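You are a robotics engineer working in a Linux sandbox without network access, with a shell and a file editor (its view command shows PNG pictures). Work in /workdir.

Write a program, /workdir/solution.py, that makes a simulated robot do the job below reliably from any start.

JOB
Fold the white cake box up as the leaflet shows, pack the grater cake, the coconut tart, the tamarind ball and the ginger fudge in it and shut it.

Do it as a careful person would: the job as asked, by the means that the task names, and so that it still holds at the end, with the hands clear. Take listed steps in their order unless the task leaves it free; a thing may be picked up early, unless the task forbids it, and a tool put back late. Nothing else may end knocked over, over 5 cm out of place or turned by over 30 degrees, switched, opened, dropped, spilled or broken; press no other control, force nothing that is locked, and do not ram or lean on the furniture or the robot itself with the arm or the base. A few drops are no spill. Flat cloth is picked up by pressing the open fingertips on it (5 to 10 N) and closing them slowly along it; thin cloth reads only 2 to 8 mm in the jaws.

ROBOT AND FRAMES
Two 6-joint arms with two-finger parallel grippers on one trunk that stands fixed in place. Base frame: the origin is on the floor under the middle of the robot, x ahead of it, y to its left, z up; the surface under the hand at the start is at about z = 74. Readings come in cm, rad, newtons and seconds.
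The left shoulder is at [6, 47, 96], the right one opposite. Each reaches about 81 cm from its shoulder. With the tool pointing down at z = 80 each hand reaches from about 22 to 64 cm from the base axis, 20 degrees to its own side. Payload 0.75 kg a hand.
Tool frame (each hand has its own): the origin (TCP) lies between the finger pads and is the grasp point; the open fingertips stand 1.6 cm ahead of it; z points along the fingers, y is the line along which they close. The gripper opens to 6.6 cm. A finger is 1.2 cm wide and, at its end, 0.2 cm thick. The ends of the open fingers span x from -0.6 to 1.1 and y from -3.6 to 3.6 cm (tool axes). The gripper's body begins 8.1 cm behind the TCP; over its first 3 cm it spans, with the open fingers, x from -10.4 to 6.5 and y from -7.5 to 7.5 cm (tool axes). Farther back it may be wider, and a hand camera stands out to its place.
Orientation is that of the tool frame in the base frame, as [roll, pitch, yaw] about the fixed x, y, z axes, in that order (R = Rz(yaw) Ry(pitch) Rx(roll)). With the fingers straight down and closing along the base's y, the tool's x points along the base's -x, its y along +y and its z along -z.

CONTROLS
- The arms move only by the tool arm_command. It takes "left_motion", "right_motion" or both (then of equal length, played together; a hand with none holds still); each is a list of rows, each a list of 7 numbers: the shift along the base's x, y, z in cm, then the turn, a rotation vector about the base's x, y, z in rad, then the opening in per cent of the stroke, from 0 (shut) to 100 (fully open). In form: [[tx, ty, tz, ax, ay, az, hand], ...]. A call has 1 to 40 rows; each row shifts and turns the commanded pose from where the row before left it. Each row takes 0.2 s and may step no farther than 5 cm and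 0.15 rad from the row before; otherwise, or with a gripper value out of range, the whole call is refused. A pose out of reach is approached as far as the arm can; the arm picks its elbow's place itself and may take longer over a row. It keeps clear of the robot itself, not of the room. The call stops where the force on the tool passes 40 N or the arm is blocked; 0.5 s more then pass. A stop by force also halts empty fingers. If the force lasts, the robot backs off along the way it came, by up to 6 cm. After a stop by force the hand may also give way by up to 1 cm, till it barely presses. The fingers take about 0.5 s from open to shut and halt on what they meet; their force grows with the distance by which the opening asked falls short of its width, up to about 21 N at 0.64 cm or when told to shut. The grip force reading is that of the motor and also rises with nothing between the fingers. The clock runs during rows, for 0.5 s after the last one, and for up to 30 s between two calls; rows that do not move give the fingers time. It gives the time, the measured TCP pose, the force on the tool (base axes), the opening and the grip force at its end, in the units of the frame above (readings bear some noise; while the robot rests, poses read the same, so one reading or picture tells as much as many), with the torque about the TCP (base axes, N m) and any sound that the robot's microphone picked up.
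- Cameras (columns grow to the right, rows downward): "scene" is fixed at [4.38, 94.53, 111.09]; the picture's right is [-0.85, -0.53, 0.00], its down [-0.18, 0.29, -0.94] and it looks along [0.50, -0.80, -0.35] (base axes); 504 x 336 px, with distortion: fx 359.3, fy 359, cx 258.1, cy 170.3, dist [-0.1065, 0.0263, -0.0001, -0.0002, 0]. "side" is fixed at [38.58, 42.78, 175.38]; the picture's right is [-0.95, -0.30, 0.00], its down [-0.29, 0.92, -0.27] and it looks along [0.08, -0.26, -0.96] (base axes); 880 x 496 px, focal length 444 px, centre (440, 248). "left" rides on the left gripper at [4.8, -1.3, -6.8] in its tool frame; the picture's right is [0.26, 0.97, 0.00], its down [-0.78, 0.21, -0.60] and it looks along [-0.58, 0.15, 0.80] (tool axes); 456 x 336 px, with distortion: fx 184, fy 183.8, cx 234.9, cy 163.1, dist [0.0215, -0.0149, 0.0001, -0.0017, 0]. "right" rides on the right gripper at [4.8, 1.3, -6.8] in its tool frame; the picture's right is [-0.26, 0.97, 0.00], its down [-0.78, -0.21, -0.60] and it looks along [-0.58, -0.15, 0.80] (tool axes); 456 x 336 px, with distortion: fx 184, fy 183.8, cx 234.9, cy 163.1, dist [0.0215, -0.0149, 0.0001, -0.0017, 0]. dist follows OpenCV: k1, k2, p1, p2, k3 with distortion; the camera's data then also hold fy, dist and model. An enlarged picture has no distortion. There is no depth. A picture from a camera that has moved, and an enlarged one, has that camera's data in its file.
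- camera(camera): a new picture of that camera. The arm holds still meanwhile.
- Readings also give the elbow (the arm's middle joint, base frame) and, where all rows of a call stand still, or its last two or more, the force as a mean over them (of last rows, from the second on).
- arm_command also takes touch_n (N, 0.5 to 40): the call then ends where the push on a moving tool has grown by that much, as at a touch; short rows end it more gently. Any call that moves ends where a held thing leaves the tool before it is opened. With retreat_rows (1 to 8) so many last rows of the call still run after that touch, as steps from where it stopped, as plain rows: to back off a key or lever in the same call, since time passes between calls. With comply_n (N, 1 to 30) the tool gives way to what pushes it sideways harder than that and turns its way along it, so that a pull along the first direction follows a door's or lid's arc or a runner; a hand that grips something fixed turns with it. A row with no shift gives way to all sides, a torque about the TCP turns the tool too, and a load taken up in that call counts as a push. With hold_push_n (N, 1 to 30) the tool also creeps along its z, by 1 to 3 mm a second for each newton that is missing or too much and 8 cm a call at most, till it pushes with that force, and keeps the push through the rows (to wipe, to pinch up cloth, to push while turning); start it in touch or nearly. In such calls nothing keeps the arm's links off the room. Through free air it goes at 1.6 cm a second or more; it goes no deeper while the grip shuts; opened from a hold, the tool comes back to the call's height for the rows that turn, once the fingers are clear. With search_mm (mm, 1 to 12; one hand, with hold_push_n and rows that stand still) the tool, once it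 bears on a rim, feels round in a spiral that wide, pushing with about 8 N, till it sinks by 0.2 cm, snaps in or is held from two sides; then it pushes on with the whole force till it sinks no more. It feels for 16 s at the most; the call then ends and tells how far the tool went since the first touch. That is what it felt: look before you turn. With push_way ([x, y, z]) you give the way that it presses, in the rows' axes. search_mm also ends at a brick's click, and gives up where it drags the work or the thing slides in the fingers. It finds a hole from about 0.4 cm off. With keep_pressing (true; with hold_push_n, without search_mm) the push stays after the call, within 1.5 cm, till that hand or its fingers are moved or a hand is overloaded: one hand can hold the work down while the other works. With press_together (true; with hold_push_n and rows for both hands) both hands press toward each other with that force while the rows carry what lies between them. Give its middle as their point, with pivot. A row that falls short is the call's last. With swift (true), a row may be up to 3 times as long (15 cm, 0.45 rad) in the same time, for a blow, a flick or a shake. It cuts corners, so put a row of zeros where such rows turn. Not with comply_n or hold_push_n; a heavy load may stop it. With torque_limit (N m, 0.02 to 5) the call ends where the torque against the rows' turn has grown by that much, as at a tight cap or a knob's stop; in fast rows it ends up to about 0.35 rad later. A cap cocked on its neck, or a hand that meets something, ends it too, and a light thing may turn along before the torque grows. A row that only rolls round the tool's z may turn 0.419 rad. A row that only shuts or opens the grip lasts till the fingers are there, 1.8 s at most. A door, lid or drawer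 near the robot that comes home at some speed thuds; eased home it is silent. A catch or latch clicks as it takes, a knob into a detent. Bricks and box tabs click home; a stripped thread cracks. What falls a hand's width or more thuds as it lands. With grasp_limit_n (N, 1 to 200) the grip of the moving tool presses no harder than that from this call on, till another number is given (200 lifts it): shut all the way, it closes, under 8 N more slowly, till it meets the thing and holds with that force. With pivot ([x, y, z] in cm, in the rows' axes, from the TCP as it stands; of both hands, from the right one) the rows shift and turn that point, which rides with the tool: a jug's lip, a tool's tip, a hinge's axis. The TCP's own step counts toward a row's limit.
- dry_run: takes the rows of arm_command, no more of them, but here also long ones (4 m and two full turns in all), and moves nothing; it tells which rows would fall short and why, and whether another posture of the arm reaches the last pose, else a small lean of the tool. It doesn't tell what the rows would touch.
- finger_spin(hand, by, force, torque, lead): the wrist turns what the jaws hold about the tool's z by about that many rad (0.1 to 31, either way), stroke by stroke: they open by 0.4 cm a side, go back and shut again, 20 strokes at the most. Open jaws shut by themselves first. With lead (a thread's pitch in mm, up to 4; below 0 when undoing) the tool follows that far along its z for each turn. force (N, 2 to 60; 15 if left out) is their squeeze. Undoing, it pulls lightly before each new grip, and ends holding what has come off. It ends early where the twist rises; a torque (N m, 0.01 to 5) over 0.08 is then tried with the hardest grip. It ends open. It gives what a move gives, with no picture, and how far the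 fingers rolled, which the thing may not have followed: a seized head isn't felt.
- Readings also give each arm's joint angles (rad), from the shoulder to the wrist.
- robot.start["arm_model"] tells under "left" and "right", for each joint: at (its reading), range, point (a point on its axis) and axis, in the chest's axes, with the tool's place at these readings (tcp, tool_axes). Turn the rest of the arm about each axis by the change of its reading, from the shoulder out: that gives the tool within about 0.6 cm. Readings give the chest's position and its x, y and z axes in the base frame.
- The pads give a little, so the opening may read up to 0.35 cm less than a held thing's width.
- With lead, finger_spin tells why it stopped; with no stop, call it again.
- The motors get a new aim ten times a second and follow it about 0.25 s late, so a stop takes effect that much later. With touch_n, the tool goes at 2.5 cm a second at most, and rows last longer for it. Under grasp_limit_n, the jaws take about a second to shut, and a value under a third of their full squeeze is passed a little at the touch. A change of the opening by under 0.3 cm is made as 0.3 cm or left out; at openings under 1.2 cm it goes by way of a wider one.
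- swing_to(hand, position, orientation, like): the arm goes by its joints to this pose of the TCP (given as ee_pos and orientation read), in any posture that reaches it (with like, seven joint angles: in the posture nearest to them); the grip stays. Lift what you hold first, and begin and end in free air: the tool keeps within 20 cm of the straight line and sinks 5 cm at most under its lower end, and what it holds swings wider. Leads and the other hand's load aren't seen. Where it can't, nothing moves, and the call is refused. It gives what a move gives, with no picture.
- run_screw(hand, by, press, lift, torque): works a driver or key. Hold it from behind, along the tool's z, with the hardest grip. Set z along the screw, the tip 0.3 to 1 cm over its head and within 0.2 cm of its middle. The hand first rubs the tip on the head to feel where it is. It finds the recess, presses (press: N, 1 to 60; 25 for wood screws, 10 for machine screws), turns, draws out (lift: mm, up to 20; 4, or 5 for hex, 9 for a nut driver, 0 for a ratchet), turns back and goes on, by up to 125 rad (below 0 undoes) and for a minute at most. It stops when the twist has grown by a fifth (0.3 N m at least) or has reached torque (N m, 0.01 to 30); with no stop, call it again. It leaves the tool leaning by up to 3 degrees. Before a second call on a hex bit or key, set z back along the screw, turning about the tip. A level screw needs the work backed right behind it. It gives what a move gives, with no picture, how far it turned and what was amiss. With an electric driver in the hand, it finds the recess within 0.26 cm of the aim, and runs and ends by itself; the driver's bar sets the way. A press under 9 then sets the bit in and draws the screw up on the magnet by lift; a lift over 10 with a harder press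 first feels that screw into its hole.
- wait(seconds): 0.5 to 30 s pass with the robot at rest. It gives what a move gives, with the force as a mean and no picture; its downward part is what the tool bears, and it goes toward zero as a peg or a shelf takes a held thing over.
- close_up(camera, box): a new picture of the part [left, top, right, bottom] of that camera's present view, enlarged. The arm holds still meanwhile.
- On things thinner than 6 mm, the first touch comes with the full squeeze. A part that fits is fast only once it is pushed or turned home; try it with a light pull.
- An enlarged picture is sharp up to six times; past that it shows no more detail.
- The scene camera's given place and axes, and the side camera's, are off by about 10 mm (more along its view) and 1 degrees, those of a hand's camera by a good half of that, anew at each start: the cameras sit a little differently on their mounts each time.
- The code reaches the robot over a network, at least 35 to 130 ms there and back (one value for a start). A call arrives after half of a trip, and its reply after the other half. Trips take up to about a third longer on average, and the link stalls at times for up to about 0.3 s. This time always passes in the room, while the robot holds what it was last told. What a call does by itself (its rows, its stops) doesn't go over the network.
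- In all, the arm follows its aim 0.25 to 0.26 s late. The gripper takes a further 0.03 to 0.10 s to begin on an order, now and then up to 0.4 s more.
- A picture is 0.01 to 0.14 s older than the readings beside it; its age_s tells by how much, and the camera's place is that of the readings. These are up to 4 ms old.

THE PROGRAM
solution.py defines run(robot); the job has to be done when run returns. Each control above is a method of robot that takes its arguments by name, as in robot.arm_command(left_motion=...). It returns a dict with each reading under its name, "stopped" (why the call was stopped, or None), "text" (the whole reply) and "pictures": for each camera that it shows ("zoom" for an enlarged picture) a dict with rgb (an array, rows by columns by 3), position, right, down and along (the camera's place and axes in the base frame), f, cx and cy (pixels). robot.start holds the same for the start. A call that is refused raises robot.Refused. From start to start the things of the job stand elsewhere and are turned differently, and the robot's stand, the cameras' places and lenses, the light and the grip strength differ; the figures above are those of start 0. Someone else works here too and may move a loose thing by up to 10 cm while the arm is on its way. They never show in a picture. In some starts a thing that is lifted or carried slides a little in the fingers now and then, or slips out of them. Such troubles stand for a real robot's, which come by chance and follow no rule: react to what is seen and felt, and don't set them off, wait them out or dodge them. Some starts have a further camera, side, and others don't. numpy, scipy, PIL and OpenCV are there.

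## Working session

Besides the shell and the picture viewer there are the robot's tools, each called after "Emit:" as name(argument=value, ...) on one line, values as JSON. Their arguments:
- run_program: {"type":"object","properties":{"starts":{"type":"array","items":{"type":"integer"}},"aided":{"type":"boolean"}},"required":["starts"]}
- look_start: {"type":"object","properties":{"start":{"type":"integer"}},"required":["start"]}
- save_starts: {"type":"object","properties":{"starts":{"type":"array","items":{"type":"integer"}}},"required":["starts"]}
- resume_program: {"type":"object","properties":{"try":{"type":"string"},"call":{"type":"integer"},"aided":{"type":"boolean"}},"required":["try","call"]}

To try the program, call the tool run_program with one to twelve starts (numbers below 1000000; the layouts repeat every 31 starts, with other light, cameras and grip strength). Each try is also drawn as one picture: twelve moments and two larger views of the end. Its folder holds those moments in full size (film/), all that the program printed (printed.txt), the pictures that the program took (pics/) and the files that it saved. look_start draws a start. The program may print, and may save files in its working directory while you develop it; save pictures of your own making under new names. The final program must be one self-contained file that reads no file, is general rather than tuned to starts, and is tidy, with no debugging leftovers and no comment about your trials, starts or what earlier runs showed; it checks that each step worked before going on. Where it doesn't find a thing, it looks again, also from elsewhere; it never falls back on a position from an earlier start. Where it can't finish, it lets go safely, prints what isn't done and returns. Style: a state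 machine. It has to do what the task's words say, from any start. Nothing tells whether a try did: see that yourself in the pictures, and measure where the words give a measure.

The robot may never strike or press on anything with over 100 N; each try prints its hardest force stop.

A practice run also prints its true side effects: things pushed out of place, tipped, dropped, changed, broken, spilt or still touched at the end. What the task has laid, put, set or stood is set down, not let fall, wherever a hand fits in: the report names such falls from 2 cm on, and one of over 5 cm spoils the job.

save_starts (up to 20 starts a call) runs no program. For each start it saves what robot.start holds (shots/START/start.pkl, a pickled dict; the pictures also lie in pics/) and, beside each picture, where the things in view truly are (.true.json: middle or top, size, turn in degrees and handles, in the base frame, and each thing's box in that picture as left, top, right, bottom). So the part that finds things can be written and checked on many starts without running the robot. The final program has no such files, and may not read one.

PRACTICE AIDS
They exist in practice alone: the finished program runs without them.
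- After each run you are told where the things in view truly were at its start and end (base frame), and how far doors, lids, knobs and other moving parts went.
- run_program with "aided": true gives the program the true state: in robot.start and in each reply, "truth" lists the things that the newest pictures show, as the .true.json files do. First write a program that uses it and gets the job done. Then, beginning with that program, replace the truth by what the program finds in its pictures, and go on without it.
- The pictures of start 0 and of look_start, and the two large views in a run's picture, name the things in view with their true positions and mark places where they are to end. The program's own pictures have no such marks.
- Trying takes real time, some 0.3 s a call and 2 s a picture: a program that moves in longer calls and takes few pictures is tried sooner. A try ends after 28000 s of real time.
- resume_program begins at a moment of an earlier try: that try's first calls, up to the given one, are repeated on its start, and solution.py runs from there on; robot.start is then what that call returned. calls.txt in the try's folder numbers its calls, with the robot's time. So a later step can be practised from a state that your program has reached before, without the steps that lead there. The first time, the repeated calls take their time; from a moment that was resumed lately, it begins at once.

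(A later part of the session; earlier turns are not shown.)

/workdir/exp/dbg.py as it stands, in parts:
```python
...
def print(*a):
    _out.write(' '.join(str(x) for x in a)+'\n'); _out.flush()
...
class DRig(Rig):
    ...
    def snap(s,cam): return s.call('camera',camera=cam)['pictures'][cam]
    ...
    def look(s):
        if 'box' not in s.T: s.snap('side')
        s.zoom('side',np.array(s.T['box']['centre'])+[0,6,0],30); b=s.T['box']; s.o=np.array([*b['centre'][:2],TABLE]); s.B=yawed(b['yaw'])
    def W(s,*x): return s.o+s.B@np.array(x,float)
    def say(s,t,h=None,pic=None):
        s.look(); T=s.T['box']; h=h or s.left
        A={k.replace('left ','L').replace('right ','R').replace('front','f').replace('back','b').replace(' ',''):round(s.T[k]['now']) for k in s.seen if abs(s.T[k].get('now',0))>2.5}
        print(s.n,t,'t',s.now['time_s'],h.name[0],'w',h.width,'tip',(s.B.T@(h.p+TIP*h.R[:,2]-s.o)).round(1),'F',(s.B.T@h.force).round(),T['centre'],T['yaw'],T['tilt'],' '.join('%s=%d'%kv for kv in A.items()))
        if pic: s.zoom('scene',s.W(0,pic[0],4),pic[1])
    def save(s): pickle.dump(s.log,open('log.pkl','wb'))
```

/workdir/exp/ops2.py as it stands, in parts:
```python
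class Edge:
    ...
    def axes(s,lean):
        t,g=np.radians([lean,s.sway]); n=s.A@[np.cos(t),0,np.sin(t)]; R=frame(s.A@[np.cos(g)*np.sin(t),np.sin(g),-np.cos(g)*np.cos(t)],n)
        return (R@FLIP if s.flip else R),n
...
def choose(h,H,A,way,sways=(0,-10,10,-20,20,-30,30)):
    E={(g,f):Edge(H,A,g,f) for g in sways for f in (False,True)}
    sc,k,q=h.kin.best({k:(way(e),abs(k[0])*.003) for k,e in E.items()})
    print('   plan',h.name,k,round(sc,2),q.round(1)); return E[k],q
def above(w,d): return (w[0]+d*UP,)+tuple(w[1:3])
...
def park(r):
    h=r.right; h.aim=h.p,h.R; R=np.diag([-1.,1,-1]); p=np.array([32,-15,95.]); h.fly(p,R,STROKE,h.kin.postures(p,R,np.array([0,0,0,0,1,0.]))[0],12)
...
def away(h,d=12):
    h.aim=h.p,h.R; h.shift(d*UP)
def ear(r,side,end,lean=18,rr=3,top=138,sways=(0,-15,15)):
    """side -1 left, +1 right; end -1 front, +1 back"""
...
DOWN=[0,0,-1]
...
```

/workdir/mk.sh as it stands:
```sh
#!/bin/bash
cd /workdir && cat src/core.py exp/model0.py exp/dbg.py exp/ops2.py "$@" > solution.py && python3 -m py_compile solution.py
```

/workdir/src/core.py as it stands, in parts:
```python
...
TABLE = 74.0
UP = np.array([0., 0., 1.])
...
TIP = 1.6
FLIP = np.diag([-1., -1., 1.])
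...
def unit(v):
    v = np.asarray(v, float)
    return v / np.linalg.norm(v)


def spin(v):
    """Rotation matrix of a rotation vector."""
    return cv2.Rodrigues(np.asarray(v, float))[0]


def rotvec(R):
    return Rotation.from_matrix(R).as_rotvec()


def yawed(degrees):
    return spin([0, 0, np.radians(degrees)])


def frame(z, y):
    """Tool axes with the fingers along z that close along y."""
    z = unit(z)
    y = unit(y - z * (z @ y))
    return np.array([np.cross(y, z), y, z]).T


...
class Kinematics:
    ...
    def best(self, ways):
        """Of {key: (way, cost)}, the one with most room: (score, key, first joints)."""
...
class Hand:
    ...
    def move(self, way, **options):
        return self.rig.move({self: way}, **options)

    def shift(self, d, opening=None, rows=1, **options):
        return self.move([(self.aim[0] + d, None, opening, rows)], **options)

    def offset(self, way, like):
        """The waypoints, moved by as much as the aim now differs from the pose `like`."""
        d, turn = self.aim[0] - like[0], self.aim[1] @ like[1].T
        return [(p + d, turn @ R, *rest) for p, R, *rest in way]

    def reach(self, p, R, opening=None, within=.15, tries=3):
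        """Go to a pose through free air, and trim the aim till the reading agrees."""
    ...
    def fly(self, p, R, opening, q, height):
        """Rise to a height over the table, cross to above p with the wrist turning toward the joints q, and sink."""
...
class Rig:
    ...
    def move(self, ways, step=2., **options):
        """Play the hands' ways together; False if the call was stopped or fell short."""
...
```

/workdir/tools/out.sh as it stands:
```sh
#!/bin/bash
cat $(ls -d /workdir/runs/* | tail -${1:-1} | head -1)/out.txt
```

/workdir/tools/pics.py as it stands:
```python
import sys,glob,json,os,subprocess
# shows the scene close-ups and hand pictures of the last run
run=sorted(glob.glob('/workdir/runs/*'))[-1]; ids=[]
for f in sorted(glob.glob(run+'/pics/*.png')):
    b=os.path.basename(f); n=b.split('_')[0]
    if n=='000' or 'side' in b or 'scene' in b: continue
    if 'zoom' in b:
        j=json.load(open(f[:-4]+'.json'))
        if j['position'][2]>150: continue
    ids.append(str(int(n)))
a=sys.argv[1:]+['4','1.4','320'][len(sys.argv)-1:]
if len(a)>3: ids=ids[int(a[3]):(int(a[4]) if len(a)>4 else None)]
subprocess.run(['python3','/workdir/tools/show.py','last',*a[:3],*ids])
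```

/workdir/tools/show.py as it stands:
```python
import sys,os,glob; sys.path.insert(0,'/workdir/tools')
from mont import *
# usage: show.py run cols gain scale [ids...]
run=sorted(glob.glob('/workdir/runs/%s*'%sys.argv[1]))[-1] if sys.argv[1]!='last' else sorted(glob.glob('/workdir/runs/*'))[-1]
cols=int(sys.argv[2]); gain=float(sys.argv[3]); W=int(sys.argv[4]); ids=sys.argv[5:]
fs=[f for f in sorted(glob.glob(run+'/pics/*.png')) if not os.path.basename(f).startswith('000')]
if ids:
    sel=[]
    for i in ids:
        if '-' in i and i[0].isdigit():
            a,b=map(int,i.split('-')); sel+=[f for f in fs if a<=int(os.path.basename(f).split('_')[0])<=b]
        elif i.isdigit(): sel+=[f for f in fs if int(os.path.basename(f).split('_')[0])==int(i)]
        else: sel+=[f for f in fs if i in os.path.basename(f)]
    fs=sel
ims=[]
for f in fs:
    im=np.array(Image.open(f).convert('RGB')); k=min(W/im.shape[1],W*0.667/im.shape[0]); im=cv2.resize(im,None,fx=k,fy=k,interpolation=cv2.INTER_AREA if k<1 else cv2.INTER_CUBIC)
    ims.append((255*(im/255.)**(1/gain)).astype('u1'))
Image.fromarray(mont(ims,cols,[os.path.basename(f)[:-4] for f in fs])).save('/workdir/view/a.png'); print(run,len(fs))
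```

```bash
cd /workdir; tools/out.sh; tail -1 $(ls -d runs/* | tail -1)/calls.txt | cut -c1-150; python3 tools/pics.py 4 1.4 320
```

```text
   plan (30, 0, 1) 0.1 [ 0.2  0.9  1.   0.7  1.4 -1.2]
10 ready [ 3.77 -0.18  0.34] t 81.2 l w 6.6 tip [9.1 0.3 1.8] F [15. -5. -6.] [42.6, 19.8, 77.8] 11.0 16 innerwall=14 walltop=6 fwall=9 Rbear=5 bwall=4
13 shut [ 1.3  -0.53  1.76] t 84.3 l w 0.58 tip [ 9.3 -0.3  1.9] F [8. 1. 1.] [42.5, 20.5, 74.4] 12.0 1 Rside=52 innerwall=18 walltop=9 fwall=17 Rfear=-3
15 rolled [-1.17  0.99  1.33] t 89.3 l w 0.2 tip [ 6.8 -1.8  1.3] F [-2.  1. 10.] [42.7, 20.6, 74.1] 12.0 0 Rside=139 innerwall=17 walltop=9 fwall=17 Rfear=-20 Rbear=-6
19 back t 91.9 l w 0.2 tip [ 8.  -0.9  1.2] F [-12.  11.   7.] [42.9, 20.6, 74.2] 12.0 0 Rside=83 innerwall=17 walltop=10 fwall=16 Rfear=-14
22 free t 94.9 l w 3.03 tip [8.2 0.5 4.9] F [ 5. -6. -6.] [42.9, 20.6, 74.2] 12.0 0 innerwall=17 Rside=74 walltop=10 fwall=16 Rfear=-12
23 right t 94.9 r w 0.2 tip [ -4.1 -14.9   2.8] F [-6. -3.  3.] [42.9, 20.6, 74.2] 12.0 0 innerwall=17 Rside=74 walltop=10 fwall=16 Rfear=-12
27 ramp t 99.7 r w 0.2 tip [ -3.8 -14.3   9.4] F [-0.  0. -6.] [42.4, 19.7, 77.6] 12.0 14 innerwall=13 walltop=5 Rside=74 fwall=12 Rfear=-10
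   plan (0, 0, 0) 0.15 [ 1.1  0.4  2.  -0.6  0.8  0.2]
34 ready [4.22 0.06 1.21] t 105.8 l w 6.6 tip [-9.9 -1.6  2.6] F [-4. 10.  5.] [43.0, 19.3, 77.3] 11.0 15 innerwall=10 walltop=4 fwall=18 Lbear=4 Rfear=-11 bwall=4 Rside=72
37 shut [0.67 0.43 1.96] t 108.9 l w 0.54 tip [-9.6 -1.8  2.1] F [-4. 11.  9.] [43.4, 20.1, 74.1] 12.0 0 Lside=56 innerwall=15 walltop=7 fwall=22 Lfear=-5 Rfear=-12 Rside=71
39 rolled [-1.72  0.92  1.05] t 113.9 l w 0.2 tip [-6.8 -1.   1. ] F [-10.  19.   8.] [42.7, 20.0, 74.1] 15.0 0 Lside=140 innerwall=15 walltop=8 Lfear=-23 fwall=20 Lbear=-8 Rside=71 Rfear=-11
42 back t 116.4 l w 0.2 tip [-8.3 -1.6  2.3] F [-0.  1. 18.] [42.7, 20.0, 74.1] 15.0 0 Lside=87 innerwall=15 walltop=8 fwall=20 Lfear=-17 Rfear=-11 Rside=71
45 free t 119.4 l w 3.03 tip [-8.8 -1.8  6.2] F [-0.  4. -7.] [42.4, 20.5, 74.3] 14.0 1 innerwall=16 Lside=76 walltop=8 fwall=18 Lfear=-13 Rfear=-11 Rside=71
46 right t 119.4 r w 0.2 tip [ -4.  -14.8   3.2] F [-2. -4.  4.] [42.4, 20.5, 74.3] 14.0 1 innerwall=16 Lside=76 walltop=8 fwall=18 Lfear=-13 Rfear=-11 Rside=71
   plan ear (0, 1) 0.17 [ 0.9  0.   2.4 -0.5  0.6  0. ]
52 straddle t 124.6 l w 4.52 tip [-9.  11.3  2. ] F [-2.  2.  0.] [42.3, 20.6, 74.3] 14.0 1 innerwall=17 walltop=8 fwall=17 Lfear=-13 Lside=76 lid=12 Rfear=-11
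56 rolled t 133.9 l w 0.24 tip [-6.   5.3  2.9] F [-2.  6.  3.] [41.4, 21.0, 74.4] 16.0 2 Lbear=135 innerwall=18 walltop=9 Lside=77 fwall=16 Lfear=-12 Rfear=-10 Rside=71
61 free t 139.5 l w 2.52 tip [-6.9  8.5  8.1] F [ 4. -6. -5.] [41.6, 20.8, 74.2] 16.0 1 innerwall=17 walltop=9 Lbear=74 fwall=16 Lfear=-12 Lside=76 Rfear=-11 lid=12
   plan ear (0, 1) 0.25 [ 0.2  0.7  1.4  0.1  1.4 -1.2]
67 straddle t 145.7 l w 4.49 tip [ 8.5 11.6  2. ] F [-12.   7.   2.] [41.6, 20.8, 74.3] 15.0 1 innerwall=18 walltop=9 fwall=16 Lfear=-12 Rside=71 lid=12 Rfear=-10
71 rolled t 155.0 l w 0.2 tip [7.1 6.2 2.6] F [-8.  8. -0.] [41.2, 20.8, 74.2] 17.0 0 Rbear=138 innerwall=18 walltop=9 Rside=66 fwall=16 Lfear=-12 Lbear=74 Rfear=-9
76 free t 160.6 l w 2.52 tip [7.2 9.  7. ] F [-3.  0. -6.] [41.3, 20.8, 74.2] 16.0 1 innerwall=18 walltop=9 Rbear=76 fwall=15 Lfear=-12 Rside=71 Rfear=-10 Lbear=74
139 160.7 s close_up
/workdir/runs/051_start0 8
```

View /workdir/view/a.png

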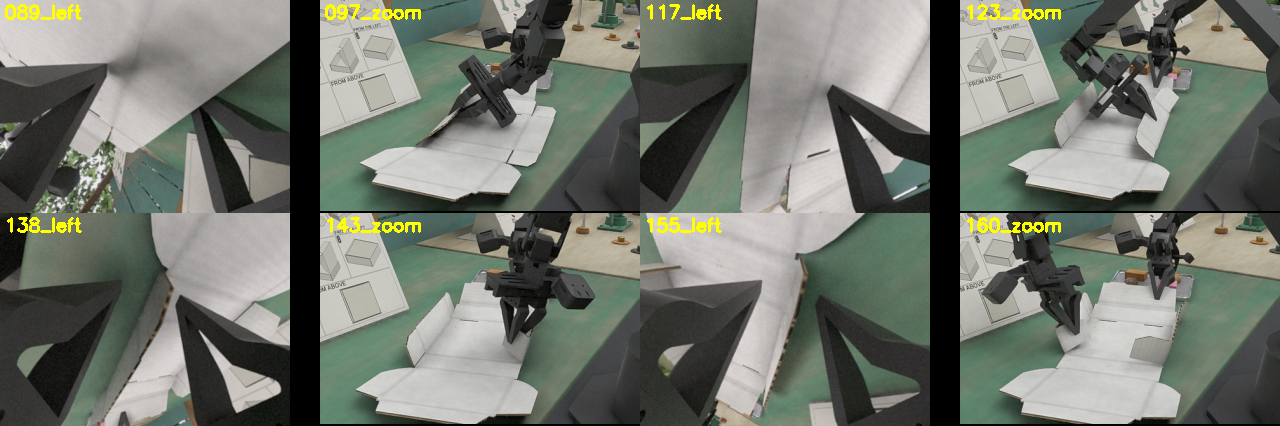

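```bash
cd /workdir; cat >> exp/ops2.py <<'EOF'
def press_pose(r,h,P,tilt=0,az=None,rolls=(0,90,180,270)):
    d=P-h.kin.shoulder; az=np.degrees(np.arctan2(d[1],d[0])) if az is None else az; ways={}
    for t in (tilt,tilt+5,tilt+10,tilt+15,tilt+20):
        for roll in rolls:
            R=yawed(az)@spin([0,-np.radians(t),0])@yawed(roll)@np.diag([-1.,1,-1]); ways[t,roll]=([(P-TIP*R[:,2],R,0)],t*.002+np.linalg.norm(rotvec(R@h.R.T))*.02)
    sc,k,q=h.kin.best(ways); print('   press',k,round(sc,2)); return ways[k][0][0],q
def hold(r,h,P,F=12,tilt=0,height=10,**k):
    w,q=press_pose(r,h,P,tilt,**k); h.fly(*above(w,4),q,height); h.reach(*above(w,1.2),within=.3)
    h.move([(None,None,None,8)],hold_push_n=F,push_way=DOWN,keep_pressing=True); r.say('hold',h)
def let_go(h,back=5,up=10):
    h.move([(None,None,4,3)]); d=-h.R[:,2]*[1,1,0]; h.shift(unit(d)*back+.5*UP,rows=3); h.shift(up*UP)
def carry(r,c,yaw,side=-1,Y=4):
    h=r.left; r.look(); t=np.radians(14)
    def pose(o,B,s,w,f,rows=1):
        u=B@[side*np.sin(t),0,np.cos(t)]; R=frame(-u,B@[np.cos(t),0,-side*np.sin(t)]); R=R@FLIP if f else R
        return (o+B@[side*8.15,Y,.15]+u*s-TIP*R[:,2],R,w,rows)
    way=lambda f:[pose(r.o,r.B,8,4.5,f),pose(r.o,r.B,2,4.5,f),pose(r.o,r.B,2,0,f,6),pose(np.r_[c,TABLE],yawed(yaw),2,0,f,10)]
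    sc,k,q=h.kin.best({f:(way(f),0) for f in (0,1)}); print('   carry',k,round(sc,2)); w=way(k)
    h.fly(*w[0][:3],q,12); h.reach(*w[1][:3],within=.3); v=h.offset(w[2:],w[1]); h.move(v[:1]); h.move(v[1:]); h.reach(*w[3][:3],within=.3)
    h.move([(None,None,3,3)]); h.shift(-7*h.R[:,2]); r.say('carried')
def byaw(r): return np.degrees(np.arctan2(r.B[1,0],r.B[0,0]))
EOF
cat > exp/e30.py <<'EOF'
def run(robot):
    r=DRig(robot); r.look(); r.right.opening=0; away(r.left,4)
    let_go(r.right); r.say('let go')
    carry(r,(39,21),-15); away(r.left,6)
    r.left.move([(r.W(0,12,18),None,None)],step=4)
    hold(r,r.right,r.W(-4.5,-12.5,.3),F=8,tilt=30,az=byaw(r)+75,rolls=(0,180)); ear(r,1,-1)
    away(r.left,6); r.left.move([(r.W(0,12,18),None,None)],step=4); away(r.right,5)
    hold(r,r.right,r.W(5,-12.5,.3),F=8,tilt=30,az=byaw(r)+100,rolls=(0,180)); ear(r,-1,-1)
    r.save()
EOF
./mk.sh exp/e30.py
```

```text
(no output)
```

Emit:
resume_program(try="051_start0", call=139, aided=true)

```text
start 0: the program ran to its end; ended at 239 s after 61 calls; force stops 0; side effects: sweet box front is still touched; sweet box right front ear is still touched; picture: runs/052_start0/film.png
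truly, at the start (base frame, cm): white cake box middle [41.0, 19.8, 74.1], turned 17.0 degrees; grater cake middle [45.0, -8.2, 75.5], turned -69.0 degrees; white cake box inside top [41.0, 19.9, 74.3], turned 17.0 degrees; coconut tart middle [47.3, -15.9, 75.4], turned -73.0 degrees; tamarind ball middle [53.0, -5.7, 75.7], turned -73.0 degrees; ginger fudge middle [55.4, -13.4, 75.4], turned 7.0 degrees; white cake box left side middle [30.9, 16.7, 74.1], turned to 0.0 degrees (shut 90.0, open 0.0); white cake box left front ear middle [34.1, 5.9, 74.1], turned to -0.0 degrees (shut 90.0, open 0.0); white cake box front wall middle [44.2, 9.1, 74.1], turned to -0.0 degrees (shut 90.0, open 0.0); white cake box wall top middle [45.0, 6.4, 74.1], turned to -0.0 degrees (shut 90.0, open 0.0); white cake box left back ear middle [27.7, 27.3, 74.1], turned to 0.0 degrees (shut 90.0, open 0.0); cooling tray middle [50.2, -10.8, 74.6], turned -73.0 degrees; white cake box inner wall middle [45.8, 3.8, 74.1], turned to 0.0 degrees (shut 90.0, open 0.0); white cake box back wall middle [37.9, 30.4, 74.1], turned to -0.0 degrees (shut 90.0, open 0.0); white cake box right side middle [51.2, 22.8, 74.1], turned to 0.0 degrees (shut 90.0, open 0.0); white cake box right front ear middle [54.4, 12.0, 74.1], turned to -0.0 degrees (shut 90.0, open 0.0)
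truly, at the end (base frame, cm): white cake box middle [40.5, 22.1, 74.2], turned -13.0 degrees; white cake box inside top [40.5, 22.3, 74.4], turned -13.0 degrees; coconut tart middle [47.4, -16.0, 75.4], turned -73.0 degrees; tamarind ball middle [53.0, -5.8, 75.7], turned -72.0 degrees; ginger fudge middle [55.4, -13.4, 75.4], turned 7.0 degrees; white cake box right front ear middle [45.8, 9.4, 76.7], turned to 17.9 degrees (shut 90.0, open 0.0); white cake box wall top middle [37.3, 8.6, 74.1], turned to 0.7 degrees (shut 90.0, open 0.0); white cake box left front ear middle [32.0, 14.6, 77.5], turned to 73.1 degrees (shut 90.0, open 0.0); white cake box front wall middle [37.9, 11.3, 74.1], turned to 0.4 degrees (shut 90.0, open 0.0); white cake box inner wall middle [36.7, 5.9, 74.5], turned to 8.2 degrees (shut 90.0, open 0.0); white cake box left side middle [31.6, 24.2, 76.5], turned to 67.5 degrees (shut 90.0, open 0.0); white cake box right side middle [49.1, 20.1, 76.6], turned to 72.3 degrees (shut 90.0, open 0.0); white cake box left back ear middle [36.1, 32.4, 77.6], turned to 73.8 degrees (shut 90.0, open 0.0); cooling tray middle [50.2, -10.9, 74.6], turned -72.0 degrees; white cake box right back ear middle [48.7, 29.4, 77.4], turned to 75.9 degrees (shut 90.0, open 0.0); white cake box back wall middle [43.0, 32.9, 74.2], turned to -2.0 degrees (shut 90.0, open 0.0)
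truly, parts that move: white cake box left side turns from 90 (shut) to 0 (open) degrees: 0 at the start, 0 to 140.3 on the way, 67.5 at the end; white cake box left front ear turns from 90 (shut) to 0 (open) degrees: -0 at the start, -23.4 to 132.2 on the way, 73.1 at the end; white cake box front wall turns from 90 (shut) to 0 (open) degrees: -0 at the start, -14.1 to 22.2 on the way, 0.4 at the end; white cake box wall top turns from 90 (shut) to 0 (open) degrees: -0 at the start, -0.1 to 9.5 on the way, 0.7 at the end; white cake box left back ear turns from 90 (shut) to 0 (open) degrees: 0 at the start, -8.2 to 134.9 on the way, 73.8 at the end; white cake box inner wall turns from 90 (shut) to 0 (open) degrees: 0 at the start, 0 to 18.3 on the way, 8.2 at the end; white cake box back wall turns from 90 (shut) to 0 (open) degrees: -0 at the start, -2.2 to 6.8 on the way, -2 at the end; white cake box right side turns from 90 (shut) to 0 (open) degrees: 0 at the start, 0 to 138.9 on the way, 72.3 at the end
```

```bash
cd /workdir; tools/out.sh; tail -1 $(ls -d runs/* | tail -1)/calls.txt | cut -c1-150; python3 tools/pics.py 4 1.4 320
```

```text
7 let go t 165.9 l w 2.52 tip [ 7.4  8.5 11.2] F [-0.  0. -5.] [41.3, 21.2, 74.2] 16.0 0 Rbear=76 innerwall=8 Rside=71 Lfear=-10 fwall=10 Lbear=74
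   carry 0 0.18
18 carried t 180.5 l w 2.99 tip [-9.6  3.9  8.7] F [ 7. -3. -5.] [39.1, 21.9, 74.2] -11.0 0 Lside=77 Lbear=74 innerwall=8 Rfear=-8 Lfear=-10 fwall=10 Rbear=76
   press (30, 0) 0.17
24 hold t 189.4 r w 0.0 tip [ -4.5 -12.6   1.2] F [ -3. -14.  11.] [39.2, 22.2, 74.2] -11.0 0 innerwall=8 Lfear=-10 Rfear=-8 Lside=77 Lbear=74 Rbear=76 Rside=71
   plan ear (-15, 1) -0.29 [0.6 1.1 0.6 0.4 1.6 2.1]
30 straddle t 198.8 l w 4.52 tip [  9.1 -11.7   2.2] F [-4.  1. -5.] [39.2, 22.3, 74.2] -11.0 0 Rfear=-8 innerwall=8 Lfear=-10 Rside=71 Lside=77 Rbear=76 Lbear=74
  ! 33 left  n: row 12 (row 12: joint 2 at its end (1 is at the shoulder); short by 0.2 cm and 0.105 rad)
34 rolled t 203.7 l w 0.2 tip [ 6.3 -9.9  5.1] F [-22.   7.  -1.] [40.0, 21.9, 75.0] -14.0 3 Rfear=59 fwall=-14 innerwall=9 Lfear=-10 Rside=72 Lside=77 Rbear=76 Lbear=74
  ! 37 left  n: row 1 (row 1: joint 2 at its end (1 is at the shoulder); short by 0.2 cm and 0.07 rad)
  ! 39 left  n: row 1 (row 1: joint 2 at its end (1 is at the shoulder); short by 0.7 cm and 0.0 rad)
40 free t 207.1 l w 2.55 tip [ 6.5 -9.9  6.3] F [-16.   6.   1.] [39.9, 22.2, 74.2] -13.0 0 innerwall=8 Rfear=30 Lfear=-10 Rside=73 Lside=77 Rbear=76 Lbear=74
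  ! 41 left  n: row 2 (row 2: joint 2 at its end (1 is at the shoulder); short by 0.3 cm and 0.0 rad)
   press (40, 0) 0.09
47 hold t 217.5 r w 0.0 tip [  4.9 -12.1   0.9] F [ -5. -10.  11.] [39.8, 21.8, 74.2] -12.0 0 Rfear=17 innerwall=8 Rside=73 Lfear=-10 Rbear=76 Lbear=74 Lside=77
   plan ear (0, 0) -0.07 [ 1.2  0.3  2.1 -0.4  0.7 -0.4]
52 straddle t 223.9 l w 4.56 tip [ -9.1 -11.4   1.9] F [-5.  6.  3.] [39.9, 21.9, 74.2] -12.0 0 Lfear=-10 Rfear=17 innerwall=8 Lside=77 Rside=73 Lbear=74 Rbear=76
56 rolled t 233.2 l w 0.37 tip [-7.1 -7.2  2.6] F [  1. -10.  -0.] [40.0, 22.0, 74.1] -11.0 0 Lfear=132 Rfear=18 innerwall=8 Lside=63 Rside=73 Lbear=74
61 free t 238.6 l w 2.52 tip [-7.8 -9.5  7.9] F [ 7. -6. -5.] [40.5, 22.1, 74.2] -13.0 0 Rfear=18 Lfear=73 innerwall=8 Lside=68 Rside=72 Lbear=74 Rbear=76
200 238.7 s close_up
/workdir/runs/052_start0 4
```

View /workdir/view/a.png

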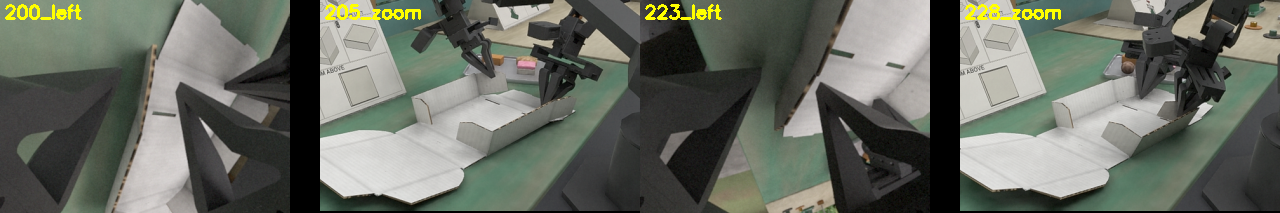

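```bash
cd /workdir; cat >> exp/ops2.py <<'EOF'
def ear(r,side,end,a0=0,rr=3,top=138):
    h=r.left; r.look(); H=r.W(side*8.15,end*8.33,.15); d0=r.B@[0,end,0]
    def way(lean,g0,g1,f):
        t=np.radians(lean); u=r.B@[side*np.sin(t),0,np.cos(t)]
        def pose(a,s,w,rows=1):
            g=np.radians(np.interp(a,(20,90),(g0,g1))); d=spin(u*np.radians(a)*side*end)@d0; R=frame(-u*np.cos(g)+d*np.sin(g),np.cross(u,d)); R=R@FLIP if f else R
            return (H+u*s+d*rr-TIP*R[:,2],R,w,rows)
        return [pose(a0-4,8,4.5),pose(a0-4,2.2,4.5),pose(a0,2.2,0,6)]+[pose(a,2.2,0) for a in np.linspace(a0,top,13)[1:]]
    sc,k,q=h.kin.best({(l,*g,f):(way(l,*g,f),abs(g[0])*.002+abs(g[1]-g[0])*.002+(17-l)*.006) for l in (17,11,6) for g in ((0,0),(15,15),(-15,-15),(15,-15),(-15,15),(15,0),(-15,0)) for f in (0,1)}); print('   plan ear',k,round(sc,2),q.round(1)); w=way(*k)
    h.fly(*w[0][:3],q,12); h.reach(*w[1][:3],within=.25); r.say('straddle')
    w=h.offset(w[2:],w[1]); h.move(w[:1]); h.move(w[1:]+[(None,None,None,10)]); r.say('rolled',pic=(0,18))
    h.move(w[-2:6:-1]); h.move([(None,None,2.5,3)]); h.shift(6*UP,rows=3); r.say('free')
EOF
cat > exp/e31.py <<'EOF'
def run(robot):
    r=DRig(robot); r.look(); r.right.opening=0
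    away(r.left,6); r.left.move([(r.W(0,12,18),None,None)],step=4); away(r.right,5)
    hold(r,r.right,r.W(-4.5,-12.5,.3),F=8,tilt=30,az=byaw(r)+75,rolls=(0,180)); ear(r,1,-1,a0=18)
    away(r.left,4); away(r.right,8)
    hold(r,r.left,r.W(0,3,.3),F=10,tilt=10); r.say('done',pic=(0,18))
    r.save()
EOF
./mk.sh exp/e31.py
```

```text
(no output)
```

Emit:
resume_program(try="052_start0", call=200, aided=true)

```text
start 0: the program ran to its end; ended at 276 s after 30 calls; force stops 0; side effects: sweet box is still touched; picture: runs/053_start0/film.png
truly, at the start (base frame, cm): white cake box middle [41.0, 19.8, 74.1], turned 17.0 degrees; grater cake middle [45.0, -8.2, 75.5], turned -69.0 degrees; white cake box inside top [41.0, 19.9, 74.3], turned 17.0 degrees; coconut tart middle [47.3, -15.9, 75.4], turned -73.0 degrees; tamarind ball middle [53.0, -5.7, 75.7], turned -73.0 degrees; ginger fudge middle [55.4, -13.4, 75.4], turned 7.0 degrees; white cake box left side middle [30.9, 16.7, 74.1], turned to 0.0 degrees (shut 90.0, open 0.0); white cake box left front ear middle [34.1, 5.9, 74.1], turned to -0.0 degrees (shut 90.0, open 0.0); white cake box front wall middle [44.2, 9.1, 74.1], turned to -0.0 degrees (shut 90.0, open 0.0); white cake box wall top middle [45.0, 6.4, 74.1], turned to -0.0 degrees (shut 90.0, open 0.0); white cake box left back ear middle [27.7, 27.3, 74.1], turned to 0.0 degrees (shut 90.0, open 0.0); cooling tray middle [50.2, -10.8, 74.6], turned -73.0 degrees; white cake box inner wall middle [45.8, 3.8, 74.1], turned to 0.0 degrees (shut 90.0, open 0.0); white cake box back wall middle [37.9, 30.4, 74.1], turned to -0.0 degrees (shut 90.0, open 0.0); white cake box right side middle [51.2, 22.8, 74.1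], turned to 0.0 degrees (shut 90.0, open 0.0); white cake box right front ear middle [54.4, 12.0, 74.1], turned to -0.0 degrees (shut 90.0, open 0.0)
truly, at the end (base frame, cm): white cake box middle [40.2, 21.3, 74.1], turned -13.0 degrees; grater cake middle [45.5, -11.4, 75.5], turned -70.0 degrees; white cake box inside top [40.3, 21.5, 74.3], turned -13.0 degrees; coconut tart middle [47.4, -16.0, 75.4], turned -73.0 degrees; tamarind ball middle [53.0, -5.8, 75.7], turned -72.0 degrees; ginger fudge middle [55.4, -13.4, 75.4], turned 7.0 degrees; white cake box left front ear middle [31.8, 13.9, 77.5], turned to 72.8 degrees (shut 90.0, open 0.0); white cake box back wall middle [42.8, 32.1, 74.1], turned to 0.1 degrees (shut 90.0, open 0.0); white cake box wall top middle [37.0, 7.8, 74.2], turned to 1.2 degrees (shut 90.0, open 0.0); white cake box inner wall middle [36.4, 5.1, 74.6], turned to 8.1 degrees (shut 90.0, open 0.0); white cake box front wall middle [37.7, 10.5, 74.2], turned to 0.1 degrees (shut 90.0, open 0.0); white cake box left back ear middle [35.9, 31.7, 77.4], turned to 73.7 degrees (shut 90.0, open 0.0); white cake box right back ear middle [48.4, 28.6, 77.2], turned to 75.8 degrees (shut 90.0, open 0.0); white cake box left side middle [31.4, 23.4, 76.4], turned to 67.5 degrees (shut 90.0, open 0.0); white cake box right side middle [48.8, 19.3, 76.5], turned to 75.0 degrees (shut 90.0, open 0.0); white cake box right front ear middle [44.0, 11.0, 77.2], turned to 73.2 degrees (shut 90.0, open 0.0)
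truly, parts that move: white cake box left side turns from 90 (shut) to 0 (open) degrees: 0 at the start, 0 to 77.2 on the way, 67.5 at the end; white cake box left front ear turns from 90 (shut) to 0 (open) degrees: -0 at the start, -11.5 to 132.2 on the way, 72.8 at the end; white cake box front wall turns from 90 (shut) to 0 (open) degrees: -0 at the start, -14.1 to 14.9 on the way, 0.1 at the end; white cake box wall top turns from 90 (shut) to 0 (open) degrees: -0 at the start, -0.1 to 9.1 on the way, 1.2 at the end; white cake box left back ear turns from 90 (shut) to 0 (open) degrees: 0 at the start, 0 to 74 on the way, 73.7 at the end; white cake box inner wall turns from 90 (shut) to 0 (open) degrees: 0 at the start, 0 to 18.3 on the way, 8.1 at the end; white cake box back wall turns from 90 (shut) to 0 (open) degrees: -0 at the start, -2.2 to 0.3 on the way, 0.1 at the end; white cake box right side turns from 90 (shut) to 0 (open) degrees: 0 at the start, 0 to 83.6 on the way, 75 at the end
```

```bash
cd /workdir; tools/out.sh; tail -1 $(ls -d runs/* | tail -1)/calls.txt | cut -c1-150; python3 tools/pics.py 2 1.4 480
```

```text
   press (30, 0) 0.18
9 hold t 248.6 r w 0.0 tip [ -4.2 -11.9   1.2] F [ -1. -10.  11.] [40.3, 21.8, 74.2] -14.0 0 innerwall=8 Lfear=73 Rfear=22 Lside=68 Lbear=74 Rbear=76 Rside=72
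   plan ear (6, 0, 0, 1) 0.18 [0.7 0.9 0.8 0.1 1.5 1.8]
13 straddle t 253.4 l w 4.45 tip [  7.8 -11.3   2.5] F [ 5. -3.  3.] [40.3, 21.8, 74.2] -14.0 0 Rfear=22 innerwall=8 Lfear=73 Rside=72 Lside=68 Rbear=76 Lbear=74
16 rolled t 262.6 l w 0.24 tip [ 6.1 -6.1  1.8] F [-5.  5.  1.] [40.4, 21.9, 74.2] -14.0 0 Rfear=134 innerwall=8 Lfear=73 Rside=83 Lside=68 Rbear=76 Lbear=74
22 free t 267.9 l w 2.45 tip [ 4.7 -8.7  6.3] F [-4.  2. -6.] [40.3, 22.1, 74.2] -13.0 0 Rfear=74 innerwall=8 Lfear=73 Rside=75 Lside=68 Rbear=76 Lbear=74
   press (10, 0) 0.22
28 hold t 275.7 l w 0.0 tip [0.  3.9 0.4] F [-4.  3. 12.] [40.2, 21.3, 74.1] -13.0 0 Lfear=73 innerwall=8 Lbear=74 Rbear=76 Lside=68 Rside=75 Rfear=73
29 done t 275.7 l w 0.0 tip [0.  3.9 0.4] F [-4.  3. 12.] [40.2, 21.3, 74.1] -13.0 0 Lfear=73 innerwall=8 Lbear=74 Rbear=76 Lside=68 Rside=75 Rfear=73
230 275.9 s close_up
/workdir/runs/053_start0 2
```

View /workdir/view/a.png

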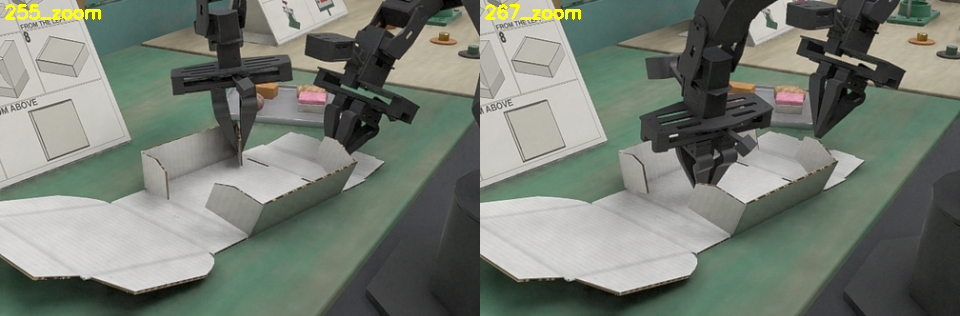

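```bash
cd /workdir; cat >> exp/ops2.py <<'EOF'
def chain(phi,dl,s):
    """(Y,z) of a point s along the inner wall's outer face"""
    p=np.array([-8.65,.15])
    for a,l in ((phi,4.91),(phi+dl,.68),(phi+2*dl,s)):
        a=np.radians(a); p=p+l*np.array([-np.cos(a),np.sin(a)])
    return p+.15*np.array([-np.sin(a),-np.cos(a)])
def upper(e,Yz,lean,w,rows=1):
    R,n=e.axes(lean); return (e.H+e.A@[Yz[0],0,Yz[1]]-n*w/2-TIP*R[:,2],R,w,rows)
def where_up(e,h):
    n=h.R[:,1]*np.sign(h.R[:,1]@e.A[:,0]); return (e.A.T@(h.p+n*h.width/2+TIP*h.R[:,2]-e.H)).round(1)
EOF
cat > exp/e32.py <<'EOF'
def run(robot):
    r=DRig(robot); r.look(); h=r.right; h.opening=0; r.left.opening=0
    r.left.move([(None,None,None,4)],hold_push_n=14,push_way=DOWN,keep_pressing=True)
    def way(e):
        return [upper(e,(-20.3,3),42,0),upper(e,(-20.3,.9),42,0)]+[upper(e,chain(p,np.interp(p,(0,90),(6,25)),3.4),np.interp(p,(20,70),(42,28)),0) for p in (5,15,30,45,60,75,90)]+[upper(e,chain(90,d,s),28,w) for d,s,w in ((35,3.3,4.6),(45,3.2,5),(58,3,4.4),(70,2.8,3.2))]
    e,q=choose(h,r.W(-1,0,0),r.B@yawed(90),way); w=way(e)
    h.fly(*w[0][:3],q,10); h.reach(*w[1][:3],within=.3); h.move([(None,None,None,5)],hold_push_n=1,push_way=DOWN); r.say('down %s'%where_up(e,h),h)
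    h.shift(e.A@[2.6,0,0],rows=10,hold_push_n=1,push_way=DOWN); r.say('in %s'%where_up(e,h),h); r.snap('right')
    last=(h.p,h.R)
    for i in (3,5,7,8,10,12):
        j=max([k for k in (1,3,5,7,8,10) if k<i])+1
        h.move([x[:3]+(3,) for x in h.offset(w[j:i+1],(h.p,h.R))]); r.say('%d %s'%(i,where_up(e,h)),h,pic=(-6,12) if i>6 else None)
    r.save()
EOF
./mk.sh exp/e32.py
```

```text
(no output)
```

Emit:
resume_program(try="053_start0", call=230, aided=true)

```text
start 0: the program ran to its end; ended at 299 s after 27 calls; force stops 0; side effects: sweet box is still touched; sweet box front is still touched; sweet box inner is still touched; picture: runs/054_start0/film.png
truly, at the start (base frame, cm): white cake box middle [41.0, 19.8, 74.1], turned 17.0 degrees; grater cake middle [45.0, -8.2, 75.5], turned -69.0 degrees; white cake box inside top [41.0, 19.9, 74.3], turned 17.0 degrees; coconut tart middle [47.3, -15.9, 75.4], turned -73.0 degrees; tamarind ball middle [53.0, -5.7, 75.7], turned -73.0 degrees; ginger fudge middle [55.4, -13.4, 75.4], turned 7.0 degrees; white cake box left side middle [30.9, 16.7, 74.1], turned to 0.0 degrees (shut 90.0, open 0.0); white cake box left front ear middle [34.1, 5.9, 74.1], turned to -0.0 degrees (shut 90.0, open 0.0); white cake box front wall middle [44.2, 9.1, 74.1], turned to -0.0 degrees (shut 90.0, open 0.0); white cake box wall top middle [45.0, 6.4, 74.1], turned to -0.0 degrees (shut 90.0, open 0.0); white cake box left back ear middle [27.7, 27.3, 74.1], turned to 0.0 degrees (shut 90.0, open 0.0); cooling tray middle [50.2, -10.8, 74.6], turned -73.0 degrees; white cake box inner wall middle [45.8, 3.8, 74.1], turned to 0.0 degrees (shut 90.0, open 0.0); white cake box back wall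 middle [37.9, 30.4, 74.1], turned to -0.0 degrees (shut 90.0, open 0.0); white cake box right side middle [51.2, 22.8, 74.1], turned to 0.0 degrees (shut 90.0, open 0.0); white cake box right front ear middle [54.4, 12.0, 74.1], turned to -0.0 degrees (shut 90.0, open 0.0)
truly, at the end (base frame, cm): white cake box middle [40.3, 21.3, 74.1], turned -15.0 degrees; grater cake middle [45.5, -11.4, 75.5], turned -70.0 degrees; white cake box inside top [40.3, 21.5, 74.3], turned -15.0 degrees; coconut tart middle [47.4, -16.0, 75.4], turned -73.0 degrees; tamarind ball middle [53.0, -5.8, 75.7], turned -72.0 degrees; ginger fudge middle [55.4, -13.4, 75.4], turned 7.0 degrees; white cake box wall top middle [38.2, 14.0, 79.2], turned to 38.5 degrees (shut 90.0, open 0.0); white cake box inner wall middle [38.9, 16.5, 80.0], turned to 30.6 degrees (shut 90.0, open 0.0); white cake box front wall middle [38.1, 13.3, 76.6], turned to 98.6 degrees (shut 90.0, open 0.0); white cake box back wall middle [43.2, 32.1, 74.1], turned to 0.1 degrees (shut 90.0, open 0.0); white cake box left front ear middle [32.1, 16.8, 77.2], turned to 126.4 degrees (shut 90.0, open 0.0); white cake box left back ear middle [36.6, 31.8, 77.3], turned to 73.6 degrees (shut 90.0, open 0.0); white cake box right front ear middle [44.9, 13.2, 77.2], turned to 127.3 degrees (shut 90.0, open 0.0); white cake box right back ear middle [48.8, 28.3, 77.3], turned to 75.8 degrees (shut 90.0, open 0.0); white cake box left side middle [31.7, 23.7, 76.5], turned to 73.1 degrees (shut 90.0, open 0.0); white cake box right side middle [48.8, 19.0, 76.5], turned to 72.6 degrees (shut 90.0, open 0.0)
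truly, parts that move: white cake box left side turns from 90 (shut) to 0 (open) degrees: 0 at the start, 0 to 73.1 on the way, 73.1 at the end; white cake box left front ear turns from 90 (shut) to 0 (open) degrees: -0 at the start, -0 to 126.4 on the way, 126.4 at the end; white cake box front wall turns from 90 (shut) to 0 (open) degrees: -0 at the start, -3.3 to 98.7 on the way, 98.6 at the end; white cake box wall top turns from 90 (shut) to 0 (open) degrees: -0 at the start, -0 to 38.5 on the way, 38.5 at the end; white cake box left back ear turns from 90 (shut) to 0 (open) degrees: 0 at the start, 0 to 73.8 on the way, 73.6 at the end; white cake box inner wall turns from 90 (shut) to 0 (open) degrees: 0 at the start, 0 to 30.6 on the way, 30.6 at the end; white cake box back wall turns from 90 (shut) to 0 (open) degrees: -0 at the start, -2 to 1.5 on the way, 0.1 at the end; white cake box right side turns from 90 (shut) to 0 (open) degrees: 0 at the start, 0 to 83.6 on the way, 72.6 at the end
```

```bash
cd /workdir; tools/out.sh; tail -1 $(ls -d runs/* | tail -1)/calls.txt | cut -c1-150; python3 tools/pics.py 3 1.4 420
```

```text
   plan right (-20, True) 0.01 [ 1.1  0.7  1.8 -2.1  0.2  0.4]
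7 down [-20.5  -0.1   0.4] t 284.9 r w 0.0 tip [ -1.  -20.5   0.4] F [ 1. -1.  4.] [40.3, 21.3, 74.1] -13.0 0 innerwall=8 Lbear=74 Rbear=76 Lside=68 Rside=75 Rfear=73 Lfear=73
9 in [-18.5  -0.4  -0.1] t 287.6 r w 0.0 tip [ -0.8 -18.7  -0.1] F [ -6. -23.  15.] [40.4, 21.4, 74.1] -13.0 0 innerwall=9 Lbear=74 Rbear=76 Lside=68 Rside=75 Rfear=73 Lfear=73
12 3 [-18.2  -0.5   0.1] t 289.4 r w 0.0 tip [ -0.8 -18.5   0.1] F [ 1. -9. -4.] [40.5, 21.5, 74.1] -13.0 0 innerwall=9 Lbear=74 Rbear=76 Lside=68 Rside=75 Rfear=73 Lfear=73
14 5 [-12.1   0.2   9.7] t 291.5 r w 0.0 tip [ -0.8 -12.3   9.7] F [  2. -12.  -3.] [40.3, 21.4, 74.4] -15.0 1 innerwall=17 walltop=12 Lbear=74 Rbear=76 fwall=50 Lside=68 Rside=74 Rfear=75 Lfear=73
16 7 [-8.   0.2  9.4] t 293.3 r w 0.0 tip [-1.1 -8.1  9.4] F [ -1. -19.   2.] [40.3, 21.3, 74.1] -15.0 0 innerwall=18 walltop=13 fwall=78 Lbear=74 Rbear=76 Lfear=84 Rfear=85 Lside=68 Rside=71
20 8 [-5.6  0.1  8.5] t 294.7 r w 0.0 tip [-1.  -5.7  8.5] F [ -2. -20.   5.] [40.3, 21.3, 74.1] -15.0 0 innerwall=20 walltop=15 fwall=95 Lbear=74 Rbear=76 Lfear=103 Rfear=105 Lside=68 Rside=71
23 10 [-4.5  0.2  7. ] t 297.1 r w 5.07 tip [-1.1 -6.7  5.7] F [-1. -6. 11.] [40.3, 21.3, 74.1] -15.0 0 walltop=35 innerwall=29 fwall=99 Lfear=123 Lbear=74 Rfear=125 Rbear=76 Lside=72 Rside=71
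26 12 [-4.4  0.3  6.8] t 299.0 r w 3.5 tip [-1.2 -5.9  5.8] F [-1. 12. 21.] [40.3, 21.3, 74.1] -15.0 0 walltop=38 innerwall=31 fwall=99 Lfear=126 Lbear=74 Rfear=127 Rbear=76 Lside=73 Rside=72
257 299.2 s close_up
/workdir/runs/054_start0 6
```

View /workdir/view/a.png

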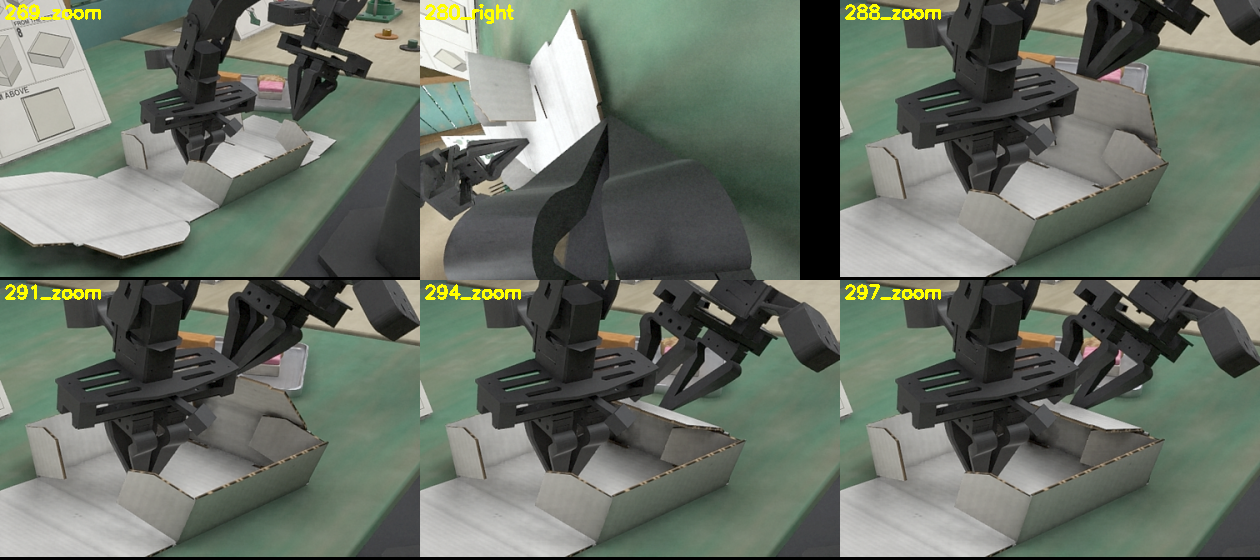

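```bash
cd /workdir; cat > exp/e33.py <<'EOF'
def run(robot):
    r=DRig(robot); rng=np.random.default_rng(1); D=[]
    for h,c,tl in ((r.right,[38,5,92],30),(r.right,[40,-15,90],5),(r.left,[45,25,90],15),(r.left,[35,35,90],5)):
        if h is r.left: park(r)
        c=np.array(c,float); w,q=press_pose(r,h,c,tl); h.fly(*w,q,16); R0=w[1]
        if h is r.right: r.left.fly(np.array([35,40,100.]),r.left.R,6,r.left.q,20)
        for k in range(22):
            q0=h.q; d=rng.normal(size=3); a=rng.normal(size=3)*.12
            ok=h.move([(w[0]+unit(d)*rng.uniform(1,4),spin(a)@R0,0,int(rng.choice([2,5,10])))])
            D.append((h.name,ok,q0,h.q,h.aim[0],h.aim[1],h.p,h.R,h.force))
    pickle.dump((D,robot.start['arm_model'],robot.start['chest position']),open('cal.pkl','wb'))
EOF
./mk.sh exp/e33.py
```

```text
(no output)
```

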